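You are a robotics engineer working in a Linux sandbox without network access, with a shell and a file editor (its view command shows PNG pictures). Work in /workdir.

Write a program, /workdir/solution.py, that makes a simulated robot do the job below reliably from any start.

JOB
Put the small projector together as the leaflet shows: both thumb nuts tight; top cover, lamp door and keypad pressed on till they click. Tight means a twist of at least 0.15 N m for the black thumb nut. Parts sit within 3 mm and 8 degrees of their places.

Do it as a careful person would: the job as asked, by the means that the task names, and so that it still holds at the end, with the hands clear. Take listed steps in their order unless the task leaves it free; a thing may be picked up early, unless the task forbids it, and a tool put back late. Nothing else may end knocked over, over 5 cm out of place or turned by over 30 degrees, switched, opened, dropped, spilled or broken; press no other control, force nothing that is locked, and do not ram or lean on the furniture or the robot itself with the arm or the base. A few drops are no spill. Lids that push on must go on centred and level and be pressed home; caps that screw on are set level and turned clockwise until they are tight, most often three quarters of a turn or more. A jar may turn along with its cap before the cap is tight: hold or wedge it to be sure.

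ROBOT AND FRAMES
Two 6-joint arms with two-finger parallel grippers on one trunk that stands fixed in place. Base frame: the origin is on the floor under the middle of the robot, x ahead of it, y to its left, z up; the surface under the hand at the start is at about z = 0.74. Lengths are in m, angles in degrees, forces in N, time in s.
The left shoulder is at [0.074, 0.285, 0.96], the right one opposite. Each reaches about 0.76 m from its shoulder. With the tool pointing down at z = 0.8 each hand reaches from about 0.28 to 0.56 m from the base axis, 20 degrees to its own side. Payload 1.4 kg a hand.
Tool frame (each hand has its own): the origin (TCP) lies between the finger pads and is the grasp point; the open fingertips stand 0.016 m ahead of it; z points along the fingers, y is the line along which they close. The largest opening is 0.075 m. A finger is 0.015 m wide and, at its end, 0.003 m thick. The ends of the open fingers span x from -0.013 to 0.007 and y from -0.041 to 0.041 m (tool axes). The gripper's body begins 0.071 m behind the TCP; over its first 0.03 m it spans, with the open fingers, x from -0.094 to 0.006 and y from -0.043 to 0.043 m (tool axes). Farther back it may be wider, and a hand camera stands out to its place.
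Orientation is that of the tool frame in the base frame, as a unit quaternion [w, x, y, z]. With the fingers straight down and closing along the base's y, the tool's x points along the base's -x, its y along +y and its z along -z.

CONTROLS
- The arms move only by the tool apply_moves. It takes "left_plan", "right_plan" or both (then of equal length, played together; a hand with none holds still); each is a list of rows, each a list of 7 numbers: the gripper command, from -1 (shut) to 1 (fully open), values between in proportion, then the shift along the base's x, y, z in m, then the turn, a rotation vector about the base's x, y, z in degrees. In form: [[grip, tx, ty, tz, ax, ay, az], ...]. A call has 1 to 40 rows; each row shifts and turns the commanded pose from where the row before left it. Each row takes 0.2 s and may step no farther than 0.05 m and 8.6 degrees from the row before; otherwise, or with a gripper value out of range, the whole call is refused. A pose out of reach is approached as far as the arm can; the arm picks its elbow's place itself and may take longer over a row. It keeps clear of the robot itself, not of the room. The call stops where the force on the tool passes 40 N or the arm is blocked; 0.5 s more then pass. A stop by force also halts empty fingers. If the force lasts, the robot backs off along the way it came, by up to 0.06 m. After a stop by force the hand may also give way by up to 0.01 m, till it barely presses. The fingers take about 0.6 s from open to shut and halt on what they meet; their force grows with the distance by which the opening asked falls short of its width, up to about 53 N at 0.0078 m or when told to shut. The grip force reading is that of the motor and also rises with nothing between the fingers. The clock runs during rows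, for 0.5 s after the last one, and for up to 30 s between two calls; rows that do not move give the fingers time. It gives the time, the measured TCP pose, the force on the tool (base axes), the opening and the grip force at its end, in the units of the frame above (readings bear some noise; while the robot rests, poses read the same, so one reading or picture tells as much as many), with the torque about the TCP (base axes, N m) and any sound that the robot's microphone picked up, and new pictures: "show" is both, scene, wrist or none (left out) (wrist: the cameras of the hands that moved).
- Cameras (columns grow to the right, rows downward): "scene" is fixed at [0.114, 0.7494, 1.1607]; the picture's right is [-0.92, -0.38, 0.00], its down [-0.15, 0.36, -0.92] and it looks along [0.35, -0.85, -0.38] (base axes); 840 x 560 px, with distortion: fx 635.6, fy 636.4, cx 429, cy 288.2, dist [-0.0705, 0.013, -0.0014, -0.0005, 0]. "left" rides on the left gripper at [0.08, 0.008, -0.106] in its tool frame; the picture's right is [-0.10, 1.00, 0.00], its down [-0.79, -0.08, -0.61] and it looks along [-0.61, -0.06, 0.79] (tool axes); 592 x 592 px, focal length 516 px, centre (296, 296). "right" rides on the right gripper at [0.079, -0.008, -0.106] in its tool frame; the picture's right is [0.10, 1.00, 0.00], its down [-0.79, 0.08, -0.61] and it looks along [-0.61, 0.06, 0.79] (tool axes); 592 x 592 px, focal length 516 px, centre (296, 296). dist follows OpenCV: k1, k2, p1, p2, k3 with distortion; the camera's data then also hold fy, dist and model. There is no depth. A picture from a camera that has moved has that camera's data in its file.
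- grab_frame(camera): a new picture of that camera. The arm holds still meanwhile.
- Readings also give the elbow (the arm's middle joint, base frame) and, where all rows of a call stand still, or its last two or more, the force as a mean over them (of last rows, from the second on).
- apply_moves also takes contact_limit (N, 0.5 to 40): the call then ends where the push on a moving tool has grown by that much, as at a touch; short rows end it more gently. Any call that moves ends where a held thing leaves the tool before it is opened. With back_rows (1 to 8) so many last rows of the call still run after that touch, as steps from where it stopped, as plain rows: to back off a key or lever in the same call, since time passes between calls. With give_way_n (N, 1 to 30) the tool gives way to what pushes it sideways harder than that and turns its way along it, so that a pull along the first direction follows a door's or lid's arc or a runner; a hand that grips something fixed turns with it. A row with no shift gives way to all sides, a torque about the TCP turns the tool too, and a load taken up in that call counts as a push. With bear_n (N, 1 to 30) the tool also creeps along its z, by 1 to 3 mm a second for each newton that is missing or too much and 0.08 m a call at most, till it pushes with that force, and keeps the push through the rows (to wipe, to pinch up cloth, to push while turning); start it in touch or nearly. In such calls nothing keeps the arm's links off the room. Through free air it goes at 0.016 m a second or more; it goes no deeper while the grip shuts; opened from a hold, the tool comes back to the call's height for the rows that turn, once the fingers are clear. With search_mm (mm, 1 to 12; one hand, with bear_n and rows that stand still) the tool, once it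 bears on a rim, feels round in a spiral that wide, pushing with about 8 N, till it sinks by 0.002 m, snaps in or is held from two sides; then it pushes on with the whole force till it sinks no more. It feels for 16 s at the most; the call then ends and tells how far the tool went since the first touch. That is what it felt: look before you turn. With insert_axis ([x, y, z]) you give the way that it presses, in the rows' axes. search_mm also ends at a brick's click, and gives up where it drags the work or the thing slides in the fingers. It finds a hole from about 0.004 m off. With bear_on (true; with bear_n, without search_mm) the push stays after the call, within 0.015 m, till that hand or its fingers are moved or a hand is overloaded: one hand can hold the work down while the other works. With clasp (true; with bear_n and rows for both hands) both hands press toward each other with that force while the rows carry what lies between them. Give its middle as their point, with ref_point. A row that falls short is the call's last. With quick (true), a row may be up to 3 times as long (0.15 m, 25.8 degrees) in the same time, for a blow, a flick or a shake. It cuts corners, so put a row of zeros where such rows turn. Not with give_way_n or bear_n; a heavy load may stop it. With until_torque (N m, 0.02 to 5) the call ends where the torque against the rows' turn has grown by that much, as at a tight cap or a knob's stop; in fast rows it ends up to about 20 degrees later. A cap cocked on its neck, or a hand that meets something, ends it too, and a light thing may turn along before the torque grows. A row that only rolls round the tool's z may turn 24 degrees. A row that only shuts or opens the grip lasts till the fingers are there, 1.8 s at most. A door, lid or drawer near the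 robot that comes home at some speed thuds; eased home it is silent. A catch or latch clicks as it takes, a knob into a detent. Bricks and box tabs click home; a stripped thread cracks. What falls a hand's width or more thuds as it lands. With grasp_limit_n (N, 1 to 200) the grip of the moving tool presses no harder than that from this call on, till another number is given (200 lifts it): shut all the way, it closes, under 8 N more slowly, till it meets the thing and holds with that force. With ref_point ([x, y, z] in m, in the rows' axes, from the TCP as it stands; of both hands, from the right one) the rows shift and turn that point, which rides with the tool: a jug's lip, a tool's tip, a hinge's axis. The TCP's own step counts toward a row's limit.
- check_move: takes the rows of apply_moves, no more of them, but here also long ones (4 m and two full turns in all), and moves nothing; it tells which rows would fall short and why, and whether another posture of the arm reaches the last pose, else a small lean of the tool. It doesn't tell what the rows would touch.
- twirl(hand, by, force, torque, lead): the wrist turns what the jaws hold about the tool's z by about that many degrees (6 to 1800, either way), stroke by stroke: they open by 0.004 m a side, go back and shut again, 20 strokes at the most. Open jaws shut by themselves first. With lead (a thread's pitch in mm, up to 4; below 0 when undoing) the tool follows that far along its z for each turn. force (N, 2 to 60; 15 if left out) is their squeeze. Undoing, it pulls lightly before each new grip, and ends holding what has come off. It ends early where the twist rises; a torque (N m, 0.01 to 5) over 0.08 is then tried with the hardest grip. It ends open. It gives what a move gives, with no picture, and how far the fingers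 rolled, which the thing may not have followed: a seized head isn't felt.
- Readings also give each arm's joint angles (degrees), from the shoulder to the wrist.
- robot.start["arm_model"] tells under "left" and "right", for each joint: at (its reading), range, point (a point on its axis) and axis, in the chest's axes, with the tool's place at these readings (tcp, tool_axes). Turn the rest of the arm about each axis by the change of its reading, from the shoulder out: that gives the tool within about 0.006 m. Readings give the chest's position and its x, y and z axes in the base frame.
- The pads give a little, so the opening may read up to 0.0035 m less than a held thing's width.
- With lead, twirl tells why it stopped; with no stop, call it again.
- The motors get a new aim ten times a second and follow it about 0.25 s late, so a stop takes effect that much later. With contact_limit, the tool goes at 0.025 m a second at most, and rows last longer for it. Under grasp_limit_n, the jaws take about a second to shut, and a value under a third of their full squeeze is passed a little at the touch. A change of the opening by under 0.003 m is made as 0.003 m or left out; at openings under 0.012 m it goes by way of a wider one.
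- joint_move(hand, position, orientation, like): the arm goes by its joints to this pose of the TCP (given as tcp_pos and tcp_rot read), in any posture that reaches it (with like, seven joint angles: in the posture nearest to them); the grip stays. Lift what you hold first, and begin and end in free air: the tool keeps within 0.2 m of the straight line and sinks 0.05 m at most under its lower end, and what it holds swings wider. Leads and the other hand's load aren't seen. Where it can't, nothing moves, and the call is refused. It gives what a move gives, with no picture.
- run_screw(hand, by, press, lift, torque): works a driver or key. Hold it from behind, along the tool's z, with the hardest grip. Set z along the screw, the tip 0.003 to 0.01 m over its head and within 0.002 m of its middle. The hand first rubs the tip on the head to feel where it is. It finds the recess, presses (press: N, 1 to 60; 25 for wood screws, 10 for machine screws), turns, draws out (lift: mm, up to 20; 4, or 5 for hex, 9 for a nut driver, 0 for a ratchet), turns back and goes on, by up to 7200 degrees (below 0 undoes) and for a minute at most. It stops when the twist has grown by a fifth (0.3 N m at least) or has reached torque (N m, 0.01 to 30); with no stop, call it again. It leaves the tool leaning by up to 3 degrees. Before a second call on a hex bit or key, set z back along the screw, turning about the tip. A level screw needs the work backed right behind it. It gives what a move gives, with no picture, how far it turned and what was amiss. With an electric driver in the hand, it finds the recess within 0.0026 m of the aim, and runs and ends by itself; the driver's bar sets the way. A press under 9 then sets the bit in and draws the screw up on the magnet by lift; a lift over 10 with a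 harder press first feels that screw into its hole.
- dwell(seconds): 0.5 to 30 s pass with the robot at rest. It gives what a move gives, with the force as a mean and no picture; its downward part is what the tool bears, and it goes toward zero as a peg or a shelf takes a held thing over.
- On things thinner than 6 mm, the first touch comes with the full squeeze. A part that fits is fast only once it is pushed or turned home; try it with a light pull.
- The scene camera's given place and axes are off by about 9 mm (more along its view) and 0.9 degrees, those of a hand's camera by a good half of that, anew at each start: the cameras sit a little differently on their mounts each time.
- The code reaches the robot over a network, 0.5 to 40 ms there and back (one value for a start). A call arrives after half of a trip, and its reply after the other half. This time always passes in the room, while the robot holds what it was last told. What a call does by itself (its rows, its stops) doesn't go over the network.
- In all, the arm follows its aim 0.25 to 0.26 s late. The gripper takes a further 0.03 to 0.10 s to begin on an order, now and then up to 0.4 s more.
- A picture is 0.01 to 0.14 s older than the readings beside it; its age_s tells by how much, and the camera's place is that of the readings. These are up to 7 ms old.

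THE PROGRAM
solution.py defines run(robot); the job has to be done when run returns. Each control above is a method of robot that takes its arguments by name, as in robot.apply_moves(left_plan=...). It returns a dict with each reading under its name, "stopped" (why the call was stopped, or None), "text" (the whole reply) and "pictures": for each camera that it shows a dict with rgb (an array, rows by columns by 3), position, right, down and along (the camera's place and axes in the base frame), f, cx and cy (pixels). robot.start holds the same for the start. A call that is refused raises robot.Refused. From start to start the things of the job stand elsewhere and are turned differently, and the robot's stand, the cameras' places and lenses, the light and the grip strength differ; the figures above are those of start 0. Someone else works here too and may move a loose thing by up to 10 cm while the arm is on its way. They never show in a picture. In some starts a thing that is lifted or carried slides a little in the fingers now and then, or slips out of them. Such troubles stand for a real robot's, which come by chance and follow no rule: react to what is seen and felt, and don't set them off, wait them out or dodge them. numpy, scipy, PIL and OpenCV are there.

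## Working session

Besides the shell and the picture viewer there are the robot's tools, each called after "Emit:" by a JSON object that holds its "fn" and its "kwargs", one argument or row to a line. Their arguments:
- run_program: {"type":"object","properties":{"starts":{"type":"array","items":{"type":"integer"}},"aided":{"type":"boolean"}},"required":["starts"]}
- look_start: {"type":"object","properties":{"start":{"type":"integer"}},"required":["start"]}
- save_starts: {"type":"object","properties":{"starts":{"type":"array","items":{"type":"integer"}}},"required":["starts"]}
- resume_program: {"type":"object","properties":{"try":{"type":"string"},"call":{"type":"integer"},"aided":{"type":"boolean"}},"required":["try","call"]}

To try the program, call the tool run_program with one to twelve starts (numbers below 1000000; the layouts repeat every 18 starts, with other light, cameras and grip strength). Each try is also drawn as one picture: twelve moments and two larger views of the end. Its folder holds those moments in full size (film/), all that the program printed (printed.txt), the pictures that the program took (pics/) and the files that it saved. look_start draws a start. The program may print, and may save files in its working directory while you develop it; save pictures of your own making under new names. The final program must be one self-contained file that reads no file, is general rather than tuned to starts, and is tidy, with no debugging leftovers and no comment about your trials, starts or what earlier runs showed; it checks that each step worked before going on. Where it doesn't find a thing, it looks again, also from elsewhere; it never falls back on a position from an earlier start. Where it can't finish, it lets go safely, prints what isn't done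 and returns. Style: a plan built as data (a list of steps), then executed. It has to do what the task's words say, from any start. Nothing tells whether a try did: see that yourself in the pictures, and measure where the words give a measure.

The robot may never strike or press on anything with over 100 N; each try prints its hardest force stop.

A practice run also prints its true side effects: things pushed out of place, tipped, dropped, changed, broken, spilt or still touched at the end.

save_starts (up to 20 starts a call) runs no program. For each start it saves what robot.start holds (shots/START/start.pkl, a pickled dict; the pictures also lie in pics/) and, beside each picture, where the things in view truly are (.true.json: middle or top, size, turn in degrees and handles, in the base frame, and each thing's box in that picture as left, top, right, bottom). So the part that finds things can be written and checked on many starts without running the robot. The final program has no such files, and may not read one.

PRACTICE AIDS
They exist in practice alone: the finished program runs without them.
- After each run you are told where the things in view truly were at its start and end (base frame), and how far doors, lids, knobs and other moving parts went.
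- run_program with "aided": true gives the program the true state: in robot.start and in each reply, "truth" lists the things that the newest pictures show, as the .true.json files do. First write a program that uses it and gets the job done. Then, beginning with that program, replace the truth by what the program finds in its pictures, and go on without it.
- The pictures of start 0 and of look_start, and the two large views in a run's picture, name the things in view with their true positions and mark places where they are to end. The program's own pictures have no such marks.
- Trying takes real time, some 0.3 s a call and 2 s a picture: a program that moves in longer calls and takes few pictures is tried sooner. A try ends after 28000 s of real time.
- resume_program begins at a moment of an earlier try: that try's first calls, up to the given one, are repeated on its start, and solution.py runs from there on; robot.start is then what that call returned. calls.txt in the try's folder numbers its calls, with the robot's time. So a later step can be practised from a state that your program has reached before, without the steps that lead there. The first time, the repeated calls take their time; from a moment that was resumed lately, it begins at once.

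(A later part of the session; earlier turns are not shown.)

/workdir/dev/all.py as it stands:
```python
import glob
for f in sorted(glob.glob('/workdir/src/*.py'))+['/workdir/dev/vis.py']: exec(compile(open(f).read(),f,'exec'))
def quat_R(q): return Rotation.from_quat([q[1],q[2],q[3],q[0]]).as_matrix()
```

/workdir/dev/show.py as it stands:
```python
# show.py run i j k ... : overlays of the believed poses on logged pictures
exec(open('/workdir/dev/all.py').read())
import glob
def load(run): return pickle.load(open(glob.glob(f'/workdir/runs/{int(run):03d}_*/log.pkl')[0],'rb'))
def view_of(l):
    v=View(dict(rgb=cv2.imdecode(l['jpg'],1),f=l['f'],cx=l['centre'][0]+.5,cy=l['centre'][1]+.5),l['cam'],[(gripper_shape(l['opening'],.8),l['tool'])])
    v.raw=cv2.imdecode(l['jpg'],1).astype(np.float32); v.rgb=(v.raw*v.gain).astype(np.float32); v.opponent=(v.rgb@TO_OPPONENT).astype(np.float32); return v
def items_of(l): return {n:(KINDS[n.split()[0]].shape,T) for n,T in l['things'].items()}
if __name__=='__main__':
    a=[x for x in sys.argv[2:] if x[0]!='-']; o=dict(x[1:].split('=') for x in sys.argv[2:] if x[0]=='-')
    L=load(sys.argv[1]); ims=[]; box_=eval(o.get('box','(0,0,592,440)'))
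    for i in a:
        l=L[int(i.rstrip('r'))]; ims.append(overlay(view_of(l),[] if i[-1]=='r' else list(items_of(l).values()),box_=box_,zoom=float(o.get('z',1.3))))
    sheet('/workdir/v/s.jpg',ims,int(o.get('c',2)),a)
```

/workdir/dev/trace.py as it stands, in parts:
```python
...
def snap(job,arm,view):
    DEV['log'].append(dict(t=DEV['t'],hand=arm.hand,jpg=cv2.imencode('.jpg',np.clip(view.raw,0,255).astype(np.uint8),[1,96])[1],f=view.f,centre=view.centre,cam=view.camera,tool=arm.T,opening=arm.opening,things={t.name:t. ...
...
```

```bash
cd /workdir; cut -c1-215 runs/018_start10/printed.txt | grep -v closed | head -122 | sed 's/T case \[(\[0.441, -0.078\], 120.0)\]/T/'
```

```text
 736.4   PICK cover left at [542.2 188.2] tilt 10 w 27
 749.8     see#0 cover 0.89/342 d2.3,0.1 | keypad 0.95/31 d0.5,0.1
 756.4     settled [ 0.4 -1.4  0.6 -0.  -0.1 -0.3] 7s
 757.4     descended [-1.2 -0.5  0.4  0.  -0.3  0.2]
 759.6     see#1 cover 0.81/280 d2.1,0.1 | keypad 0.87/341 d1.9,0.8
 759.6   SET cover [580. 444.] 105
 762.8     see#2 cover 0.80/274 s13 d1.6,1.3 | door 0.83/412 d0.9,0.5
 766.4     settled [-0.2 -0.7 -0.3 -0.2  0.2  0.4] 4s
 767.6     descended [-0.3  0.2 -0.8 -0.1  0.2  0.4]
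 770.6     see#3 cover 0.82/318 d1.4,0.1 | door 0.78/328 d0.8,0.1
 770.6   PICK cover left at [581.4 442.4] tilt 10 w 27
 772.3     see#4 cover 0.86/314 d0.5,0.0 | door 0.81/368 d0.2,0.1
 778.8     settled [-0.4  0.5  0.4  0.1  0.1  0.1] 6s
 779.8     descended [ 0.5  0.2  0.4 -0.1  0.1  0.1]
 781.9     see#5 cover 0.83/289 d1.3,0.1 | door 0.77/476 d0.7,0.0
 786.5     see#6 cover 0.84/283 d0.3,0.2 | case 0.77/155 d2.7,0.3
 793.2     settled [-1.3  1.6 -4.2  0.6  0.2 -0.2] 5s
 793.2     see#7 cover 0.84/265 d0.2,0.1
 804.5     settled [-0.2  0.3 -2.1 -0.1 -0.2 -0.4] 11s
 806.2   down [-0.6 -0.5 10.2 -0.2 -0.2  0.2] [2.5, -2.6, 14.8] [0.12, 0.23, 0.1]
 806.2    T [('cover', [0.443, -0.079, 0.798], 120.0, 3, [0.772, 0.825])]
 811.9     stirred [-1.4 -1.2  8.  -0.3 -0.  -0.1] 13.2
 811.9    T [('cover', [0.443, -0.079, 0.798], 120.0, 3, [0.772, 0.825])]
 811.9     see#8 cover 0.87/246 s21 d2.2,2.2
 816.3     see#9 cover 0.83/242 s10 d5.7,2.3
 816.3   rests [-0.8 -1.5  7.2 -0.2 -1.7 -1.4]
 816.3    T [('cover', [0.444, -0.079, 0.79], 118.0, 2, [0.764, 0.815])]
 821.6   PRESS cover right tilt -0 [ 35.   43.3  79.4  57.   88.3 -83.3]
 827.7     see#10 case 0.05/31 d3.0,0.2 REJ | cover 0.69/456 s41 d5.9,1.5 REJ | cover~ 0.91/445 s32 d6.9,2.2 | keypad 0.85/378 d2.4,0.2
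 835.2     settled [-0.4 -0.3  0.8  0.2  0.1 -0.2] 3s
 835.9    push 2 [-0.8  0.1  0.6 -0.1  0.2  0.2] [-1.2, -0.7, 4.9] [0.07, 0.01, -0.02]
 836.7    push 6 [-1.4  0.1 -0.3  0.   0.3  0.2] [-4.2, -2.4, 8.4] [-0.06, -0.05, -0.04]
 837.4    push 10 [-1.7  0.5 -1.  -0.1  0.6  0.2] [-0.2, -0.4, 11.9] [-0.03, 0.07, 0.0]
 838.3    push 14 [-2.3  0.5 -2.  -0.1  0.7  0.2] [-3.9, -1.6, 13.2] [-0.08, -0.03, -0.04]
 839.0       ! apply_moves {} {'heard': 'snap'}
 839.0    push 18 [-2.7  1.  -3.4 -0.   0.8  0.2] [0.6, 0.2, 17.2] [-0.1, 0.05, 0.0]
 839.8    push 22 [-3.9  0.3 -5.3 -0.1  1.   0.2] [0.7, 1.7, 22.4] [-0.17, 0.08, 0.03]
 840.5    push 26 [-4.8 -0.2 -6.6 -0.1  1.1  0.2] [-0.2, 1.7, 24.6] [-0.12, -0.01, -0.03]
 841.2    push 30 [ -5.7  -0.6 -10.2  -0.5   1.6   0.3] [1.2, 2.3, 27.8] [-0.16, 0.08, -0.07]
 843.0    eased [-1.  -0.9  0.1 -0.5  0.3  0.2] [-4.3, -3.9, -0.9] [0.03, 0.02, -0.03]
 844.9     see#11 case 0.22/35 d0.7,0.0 REJ | cover 0.84/319 d1.5,0.1
 844.9    T [('cover', [0.441, -0.078, 0.786], 120.0, 0, [0.764, 0.807])]
 844.9   PICK keypad right at [324.4  92.4] tilt 0 w 48
 851.6     see#12 case 0.07/72 d1.2,0.1 REJ | keypad 0.96/464 d1.7,0.4 | nut 1 0.97/128 d1.5,0.2
 858.0     settled [-2.3 -1.3 -3.  -0.6  0.1 -0.1] 6s
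 859.7     descended [-0.8 -1.1 -0.9 -0.2 -0.1 -0.2]
 861.8     see#13 keypad 0.94/363 d0.6,1.5 | nut 1 0.94/168 d0.8,0.1
 861.8   SET keypad [ 484. -372.] -45
 867.7     see#14 keypad 0.94/363 d0.0,0.2
 871.0     settled [ 0.2  0.6  2.2  0.2 -0.5  0.1] 3s
 872.1     descended [-0.5  1.8 -0.1  0.1 -0.1  0.1]
 874.7     see#15 keypad 0.95/436 d0.9,0.1
 874.7   PICK keypad right at [ 484.1 -373.9] tilt -0 w 30
 878.7     see#16 keypad 0.97/427 d1.0,0.1
 885.0     settled [-0.2 -0.7 -0.4  0.2  0.1 -0.1] 6s
 886.7     descended [-0.5  0.2 -0.2  0.1  0.3 -0.1]
 888.6     see#17 keypad 0.96/337 d1.1,1.8
 888.6   SET keypad [ 316. -516.] 60
 892.8     see#18 keypad 0.89/337 d0.2,0.3
 896.0     settled [-1.3  0.9 -1.1  0.1  0.4 -0.1] 3s
 897.9     descended [-0.4 -0.3 -1.7  0.1  0.4 -0.2]
 900.5     see#19 keypad 0.92/423 d0.8,0.2
 900.5   PICK keypad right at [ 316.5 -515.8] tilt -0 w 30
 902.0     see#20 keypad 0.93/424 d0.7,0.1
 908.3     settled [-0.2 -0.3 -0.1  0.1 -0.1 -0.2] 6s
 909.3     descended [ 0.4 -0.6 -0.1 -0.  -0.2 -0.3]
 911.4     see#21 keypad 0.88/338 d0.8,1.5
 915.4     see#22 keypad 0.89/318 d0.4,0.3 | cover 0.98/183 d2.8,0.3
 920.5     settled [-0.   1.8 -0.3  0.2 -0.1 -0.2] 5s
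 920.5     see#23 keypad 0.83/338 d0.2,0.1 | cover 0.99/158 d1.2,0.1
 928.6     settled [-0.   0.1 -1.   0.2 -0.2  0.1] 8s
 930.3   down [-0.1 -0.7  6.  -0.  -0.   0. ] [1.3, 1.8, 5.6] [-0.18, -0.01, -0.01]
 930.3    T [('cover', [0.441, -0.078, 0.786], 120.0, 0, [0.764, 0.807]), ('eypad', [0.396, -0.071, 0.812], -61.0, 2, [0.806, 0.819])]
 936.0     stirred [-1.2  0.9  4.1  0.2 -0.1  0.3] 5.2
 936.0    T [('cover', [0.441, -0.078, 0.786], 120.0, 0, [0.764, 0.807]), ('eypad', [0.396, -0.071, 0.813], -61.0, 2, [0.806, 0.819])]
 936.0     see#24 keypad 0.83/337 d0.1,0.1 | cover 0.98/148 s10 d1.7,0.1
 939.6     see#25 cover 0.98/194 d0.5,0.1 | keypad 0.96/428 d1.6,4.3
 939.6   rests [-0.1  0.5  6.1 -0.1  4.2  0.3]
 939.6    T [('cover', [0.441, -0.078, 0.786], 120.0, 0, [0.764, 0.807]), ('eypad', [0.396, -0.07, 0.811], -60.0, 7, [0.802, 0.82])]
 939.6   PRESS keypad right tilt -0 [ 42.5  38.1  87.4  55.4  94.  -77.2]
 946.6     see#26 cover 0.99/213 d0.7,0.1 | keypad 0.80/426 d1.4,0.4 | nut 1 1.00/75 d0.6,0.1
 955.4     settled [-0.5  1.   1.9  0.3  0.2 -0.1] 5s
 956.1    push 2 [-2.6 -1.  -3.9  0.1  1.  -0.1] [-3.6, -2.7, 2.8] [-0.02, -0.01, -0.06]
 956.8    push 6 [-3.1 -0.2 -4.4  0.3  1.   0. ] [1.5, 2.9, 6.1] [-0.06, 0.02, -0.03]
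 957.6    push 10 [-3.7 -0.4 -5.6  0.3  1.2 -0.1] [0.3, -0.1, 9.1] [-0.11, 0.04, 0.04]
 958.3    push 14 [-4.2  0.4 -6.1  0.3  1.3  0.1] [-2.3, -1.6, 13.1] [-0.07, 0.02, -0.01]
 959.1    push 18 [-4.8  1.3 -6.5  0.3  1.4  0.2] [3.1, 2.8, 16.4] [-0.11, 0.13, 0.0]
 959.8    push 22 [-5.1  0.9 -7.8  0.4  1.5  0.2] [0.6, 0.8, 19.8] [-0.18, 0.05, -0.01]
 960.5    push 26 [-6.5 -0.8 -9.3  0.2  1.9  0. ] [1.2, 1.1, 22.3] [-0.19, 0.0, -0.02]
 961.3    push 30 [ -6.9  -0.5 -10.4   0.2   2.1   0. ] [-1.0, -0.7, 26.2] [-0.22, 0.0, 0.03]
 962.8    eased [-2.9 -0.1 -1.8  0.1  0.6  0.1] [0.8, 1.2, 0.0] [-0.06, 0.05, -0.04]
 964.7     see#27 cover 0.99/201 d1.5,0.2 | keypad 0.77/439 d0.3,0.1 | nut 1 0.94/41 d0.2,0.1
 964.7    T [('cover', [0.441, -0.078, 0.786], 120.0, 0, [0.764, 0.807]), ('eypad', [0.396, -0.071, 0.811], -61.0, 7, [0.802, 0.82])]
 964.7   PICK door left at [426.  391.8] tilt -0 w 7
 976.5     see#28 door 0.79/378 d1.6,0.4
 979.7     settled [ 0.5 -0.1  0.3 -0.3 -0.3  0. ] 3s
 981.4     descended [ 1.2 -1.2  1.4 -0.1 -0.4  0. ]
 983.2     see#29 door 0.76/322 d1.6,0.5
 983.2   SET door [316. 132.] 165
 987.2     see#30 door 0.68/322 d0.1,0.1 | case 0.09/75 d3.4,0.2 REJ | nut 1 0.94/137 d2.6,0.2
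 990.6     settled [ 1.2  0.7 -0.   0.1 -0.2  0.4] 3s
 992.5     descended [ 0.5  1.4 -3.2  0.1  0.   0.3]
 996.1     see#31 door 0.77/371 d1.8,0.1 | nut 1 0.99/63 d1.3,0.1
 996.1   PICK door right at [317.9 130.6] tilt -0 w 7
1009.8     see#32 door 0.65/377 d2.3,0.2
1014.5     settled [-0.4 -0.9 -0.5 -0.3 -0.2 -0.1] 5s
1015.5     descended [-0.8 -0.   0.9 -0.3 -0.2 -0.1]
1017.6     see#33 door 0.72/337 d1.6,0.5
1020.7     see#34 door 0.63/337 d0.5,0.4 | cover 0.71/196 d1.9,0.2 | keypad 0.85/286 s28 d1.0,2.0
1025.8     settled [-1.2 -0.6 -2.5 -0.2  0.4  0.3] 5s
1025.8     see#35 door 0.62/336 d0.1,0.1 | cover 0.92/184 d1.0,0.1 | keypad 0.64/275 s23 d0.8,0.5
1037.2     settled [ 1.1  1.4  1.6  0.3 -0.2  0.2] 11s
1039.0   down [-1.7  1.4  2.9  0.   0.4  0.2] [-1.8, -0.9, 2.0] [0.02, 0.04, -0.02]
1039.0    T [('cover', [0.441, -0.078, 0.786], 120.0, 0, [0.764, 0.807]), (' door', [0.493, -0.101, 0.812], 120.0, 0, [0.802, 0.821]), ('eypad', [0.396, -0.071, 0.811], -61.0, 7, [0.8
1044.6     stirred [-0.2  1.   1.  -0.1  0.7  0.3] 3.8
1044.6    T [('cover', [0.441, -0.078, 0.786], 120.0, 0, [0.764, 0.807]), (' door', [0.493, -0.101, 0.812], 120.0, 1, [0.802, 0.821]), ('eypad', [0.396, -0.071, 0.811], -61.0, 7, [0.8
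1044.6     see#36 door 0.78/337 d0.4,0.2 | cover 0.78/137 d0.5,0.1 | keypad 0.81/212 d0.3,0.0
1048.8     see#37 cover 0.97/133 s10 d1.7,0.2 | door 0.83/377 d1.5,0.4 | keypad 0.36/61 d0.2,0.2 REJ
1048.8   rests [-1.3 -0.1  3.7  0.3 -0.2  0.1]
1048.8    T [('cover', [0.441, -0.078, 0.786], 120.0, 0, [0.764, 0.807]), (' door', [0.493, -0.101, 0.812], 120.0, 0, [0.802, 0.821]), ('eypad', [0.396, -0.071, 0.811], -61.0, 7, [0.8
1048.8   PRESS door right tilt 20 [ 26.6  48.4  66.8  58.8 108.8  71. ]
1055.7     see#38 cover 0.84/244 d0.5,0.1 | door 0.55/451 s20 d2.4,0.7
```

```bash
cd /workdir
ls runs/018_start10/pics | grep scene.png | head -4; python - <<'E'
from PIL import Image
import glob
f=sorted(glob.glob('/workdir/runs/018_start10/pics/*scene.png'))
ims=[Image.open(x).convert('RGB').crop((330,130,600,380)).resize((756,700),Image.LANCZOS) for x in (f[0],f[2])]
o=Image.new('RGB',(1512,700)); [o.paste(m,(756*i,0)) for i,m in enumerate(ims)]; o.save('/workdir/v/a.jpg',quality=90)
E
python dev/show.py 18 6 7 8 9 -z=1.1 -box='(0,0,592,592)'
```

```text
557_scene.png
559_scene.png
566_scene.png
585_scene.png
```

View /workdir/v/a.jpg

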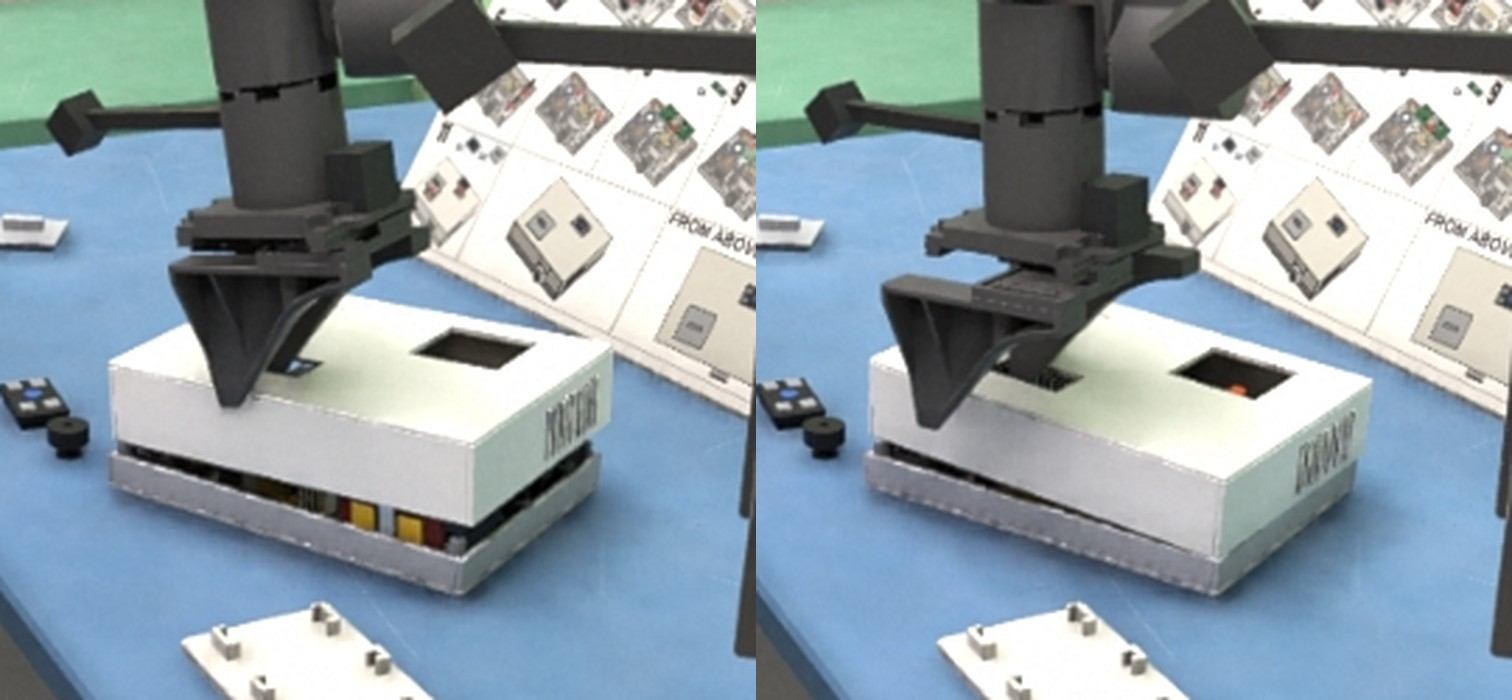

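View /workdir/v/s.jpg

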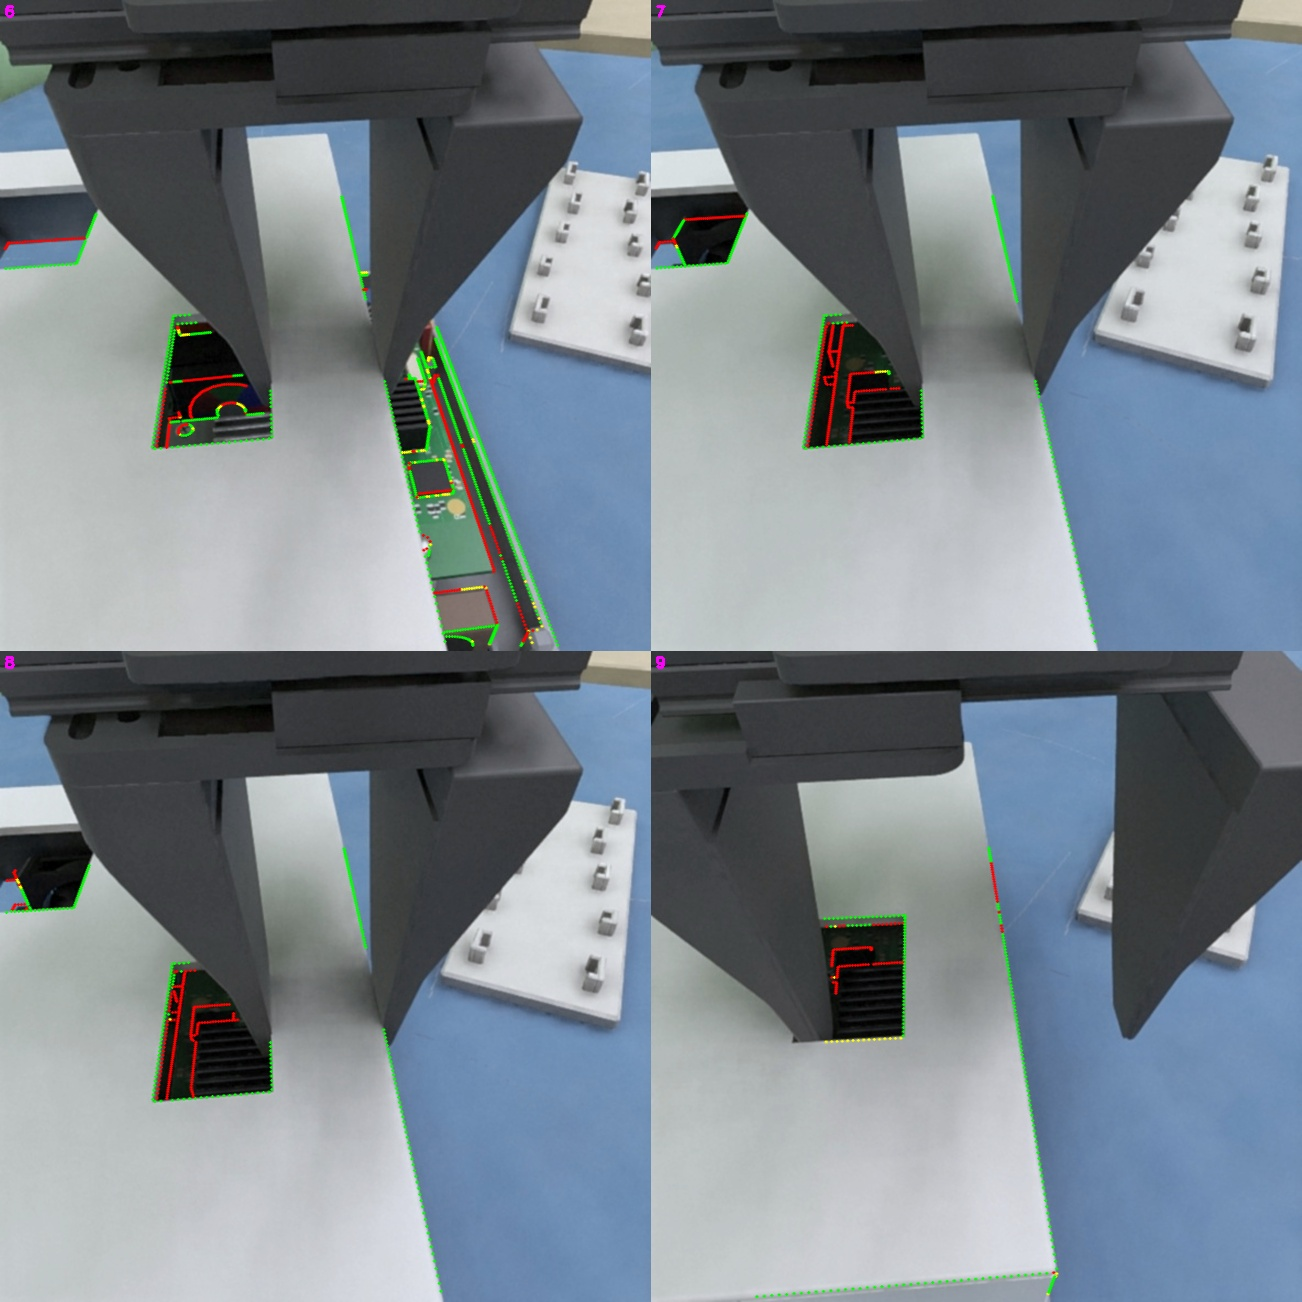

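```bash
cd /workdir; wc -l src/*.py dev/*.py; ls runs
```

```text
   147 src/a_geom.py
    99 src/b_solids.py
   168 src/c_parts.py
   218 src/d_fit.py
   238 src/e_map.py
   108 src/f_room.py
   194 src/g_arm.py
   286 src/h_plan.py
   314 src/j_job.py
    20 dev/aid.py
    51 dev/aided.py
     3 dev/all.py
    41 dev/base.py
    12 dev/cr.py
    37 dev/dry.py
    11 dev/e1.py
    35 dev/e10.py
    48 dev/e11.py
    58 dev/e12.py
    34 dev/e13.py
    47 dev/e2.py
    34 dev/e3.py
    23 dev/e4.py
    35 dev/e5.py
    41 dev/e6.py
    59 dev/e7.py
     7 dev/e8.py
    18 dev/e9.py
    17 dev/err1.py
    30 dev/err2.py
     9 dev/lag.py
    21 dev/lay.py
    31 dev/mcase.py
    34 dev/mcase2.py
    32 dev/mfinger.py
    86 dev/mparts.py
    16 dev/mv0.py
    38 dev/mv1.py
    14 dev/show.py
    14 dev/t_mount.py
    70 dev/trace.py
    57 dev/vis.py
  2855 total
002_start1
003_start0
004_start0
005_start0
006_start0
007_start6
007_start8
009_start2
010_start0
011_start10
012_start10
013_start10
014_start10
015_start10
016_start10
017_start10
018_start10
```

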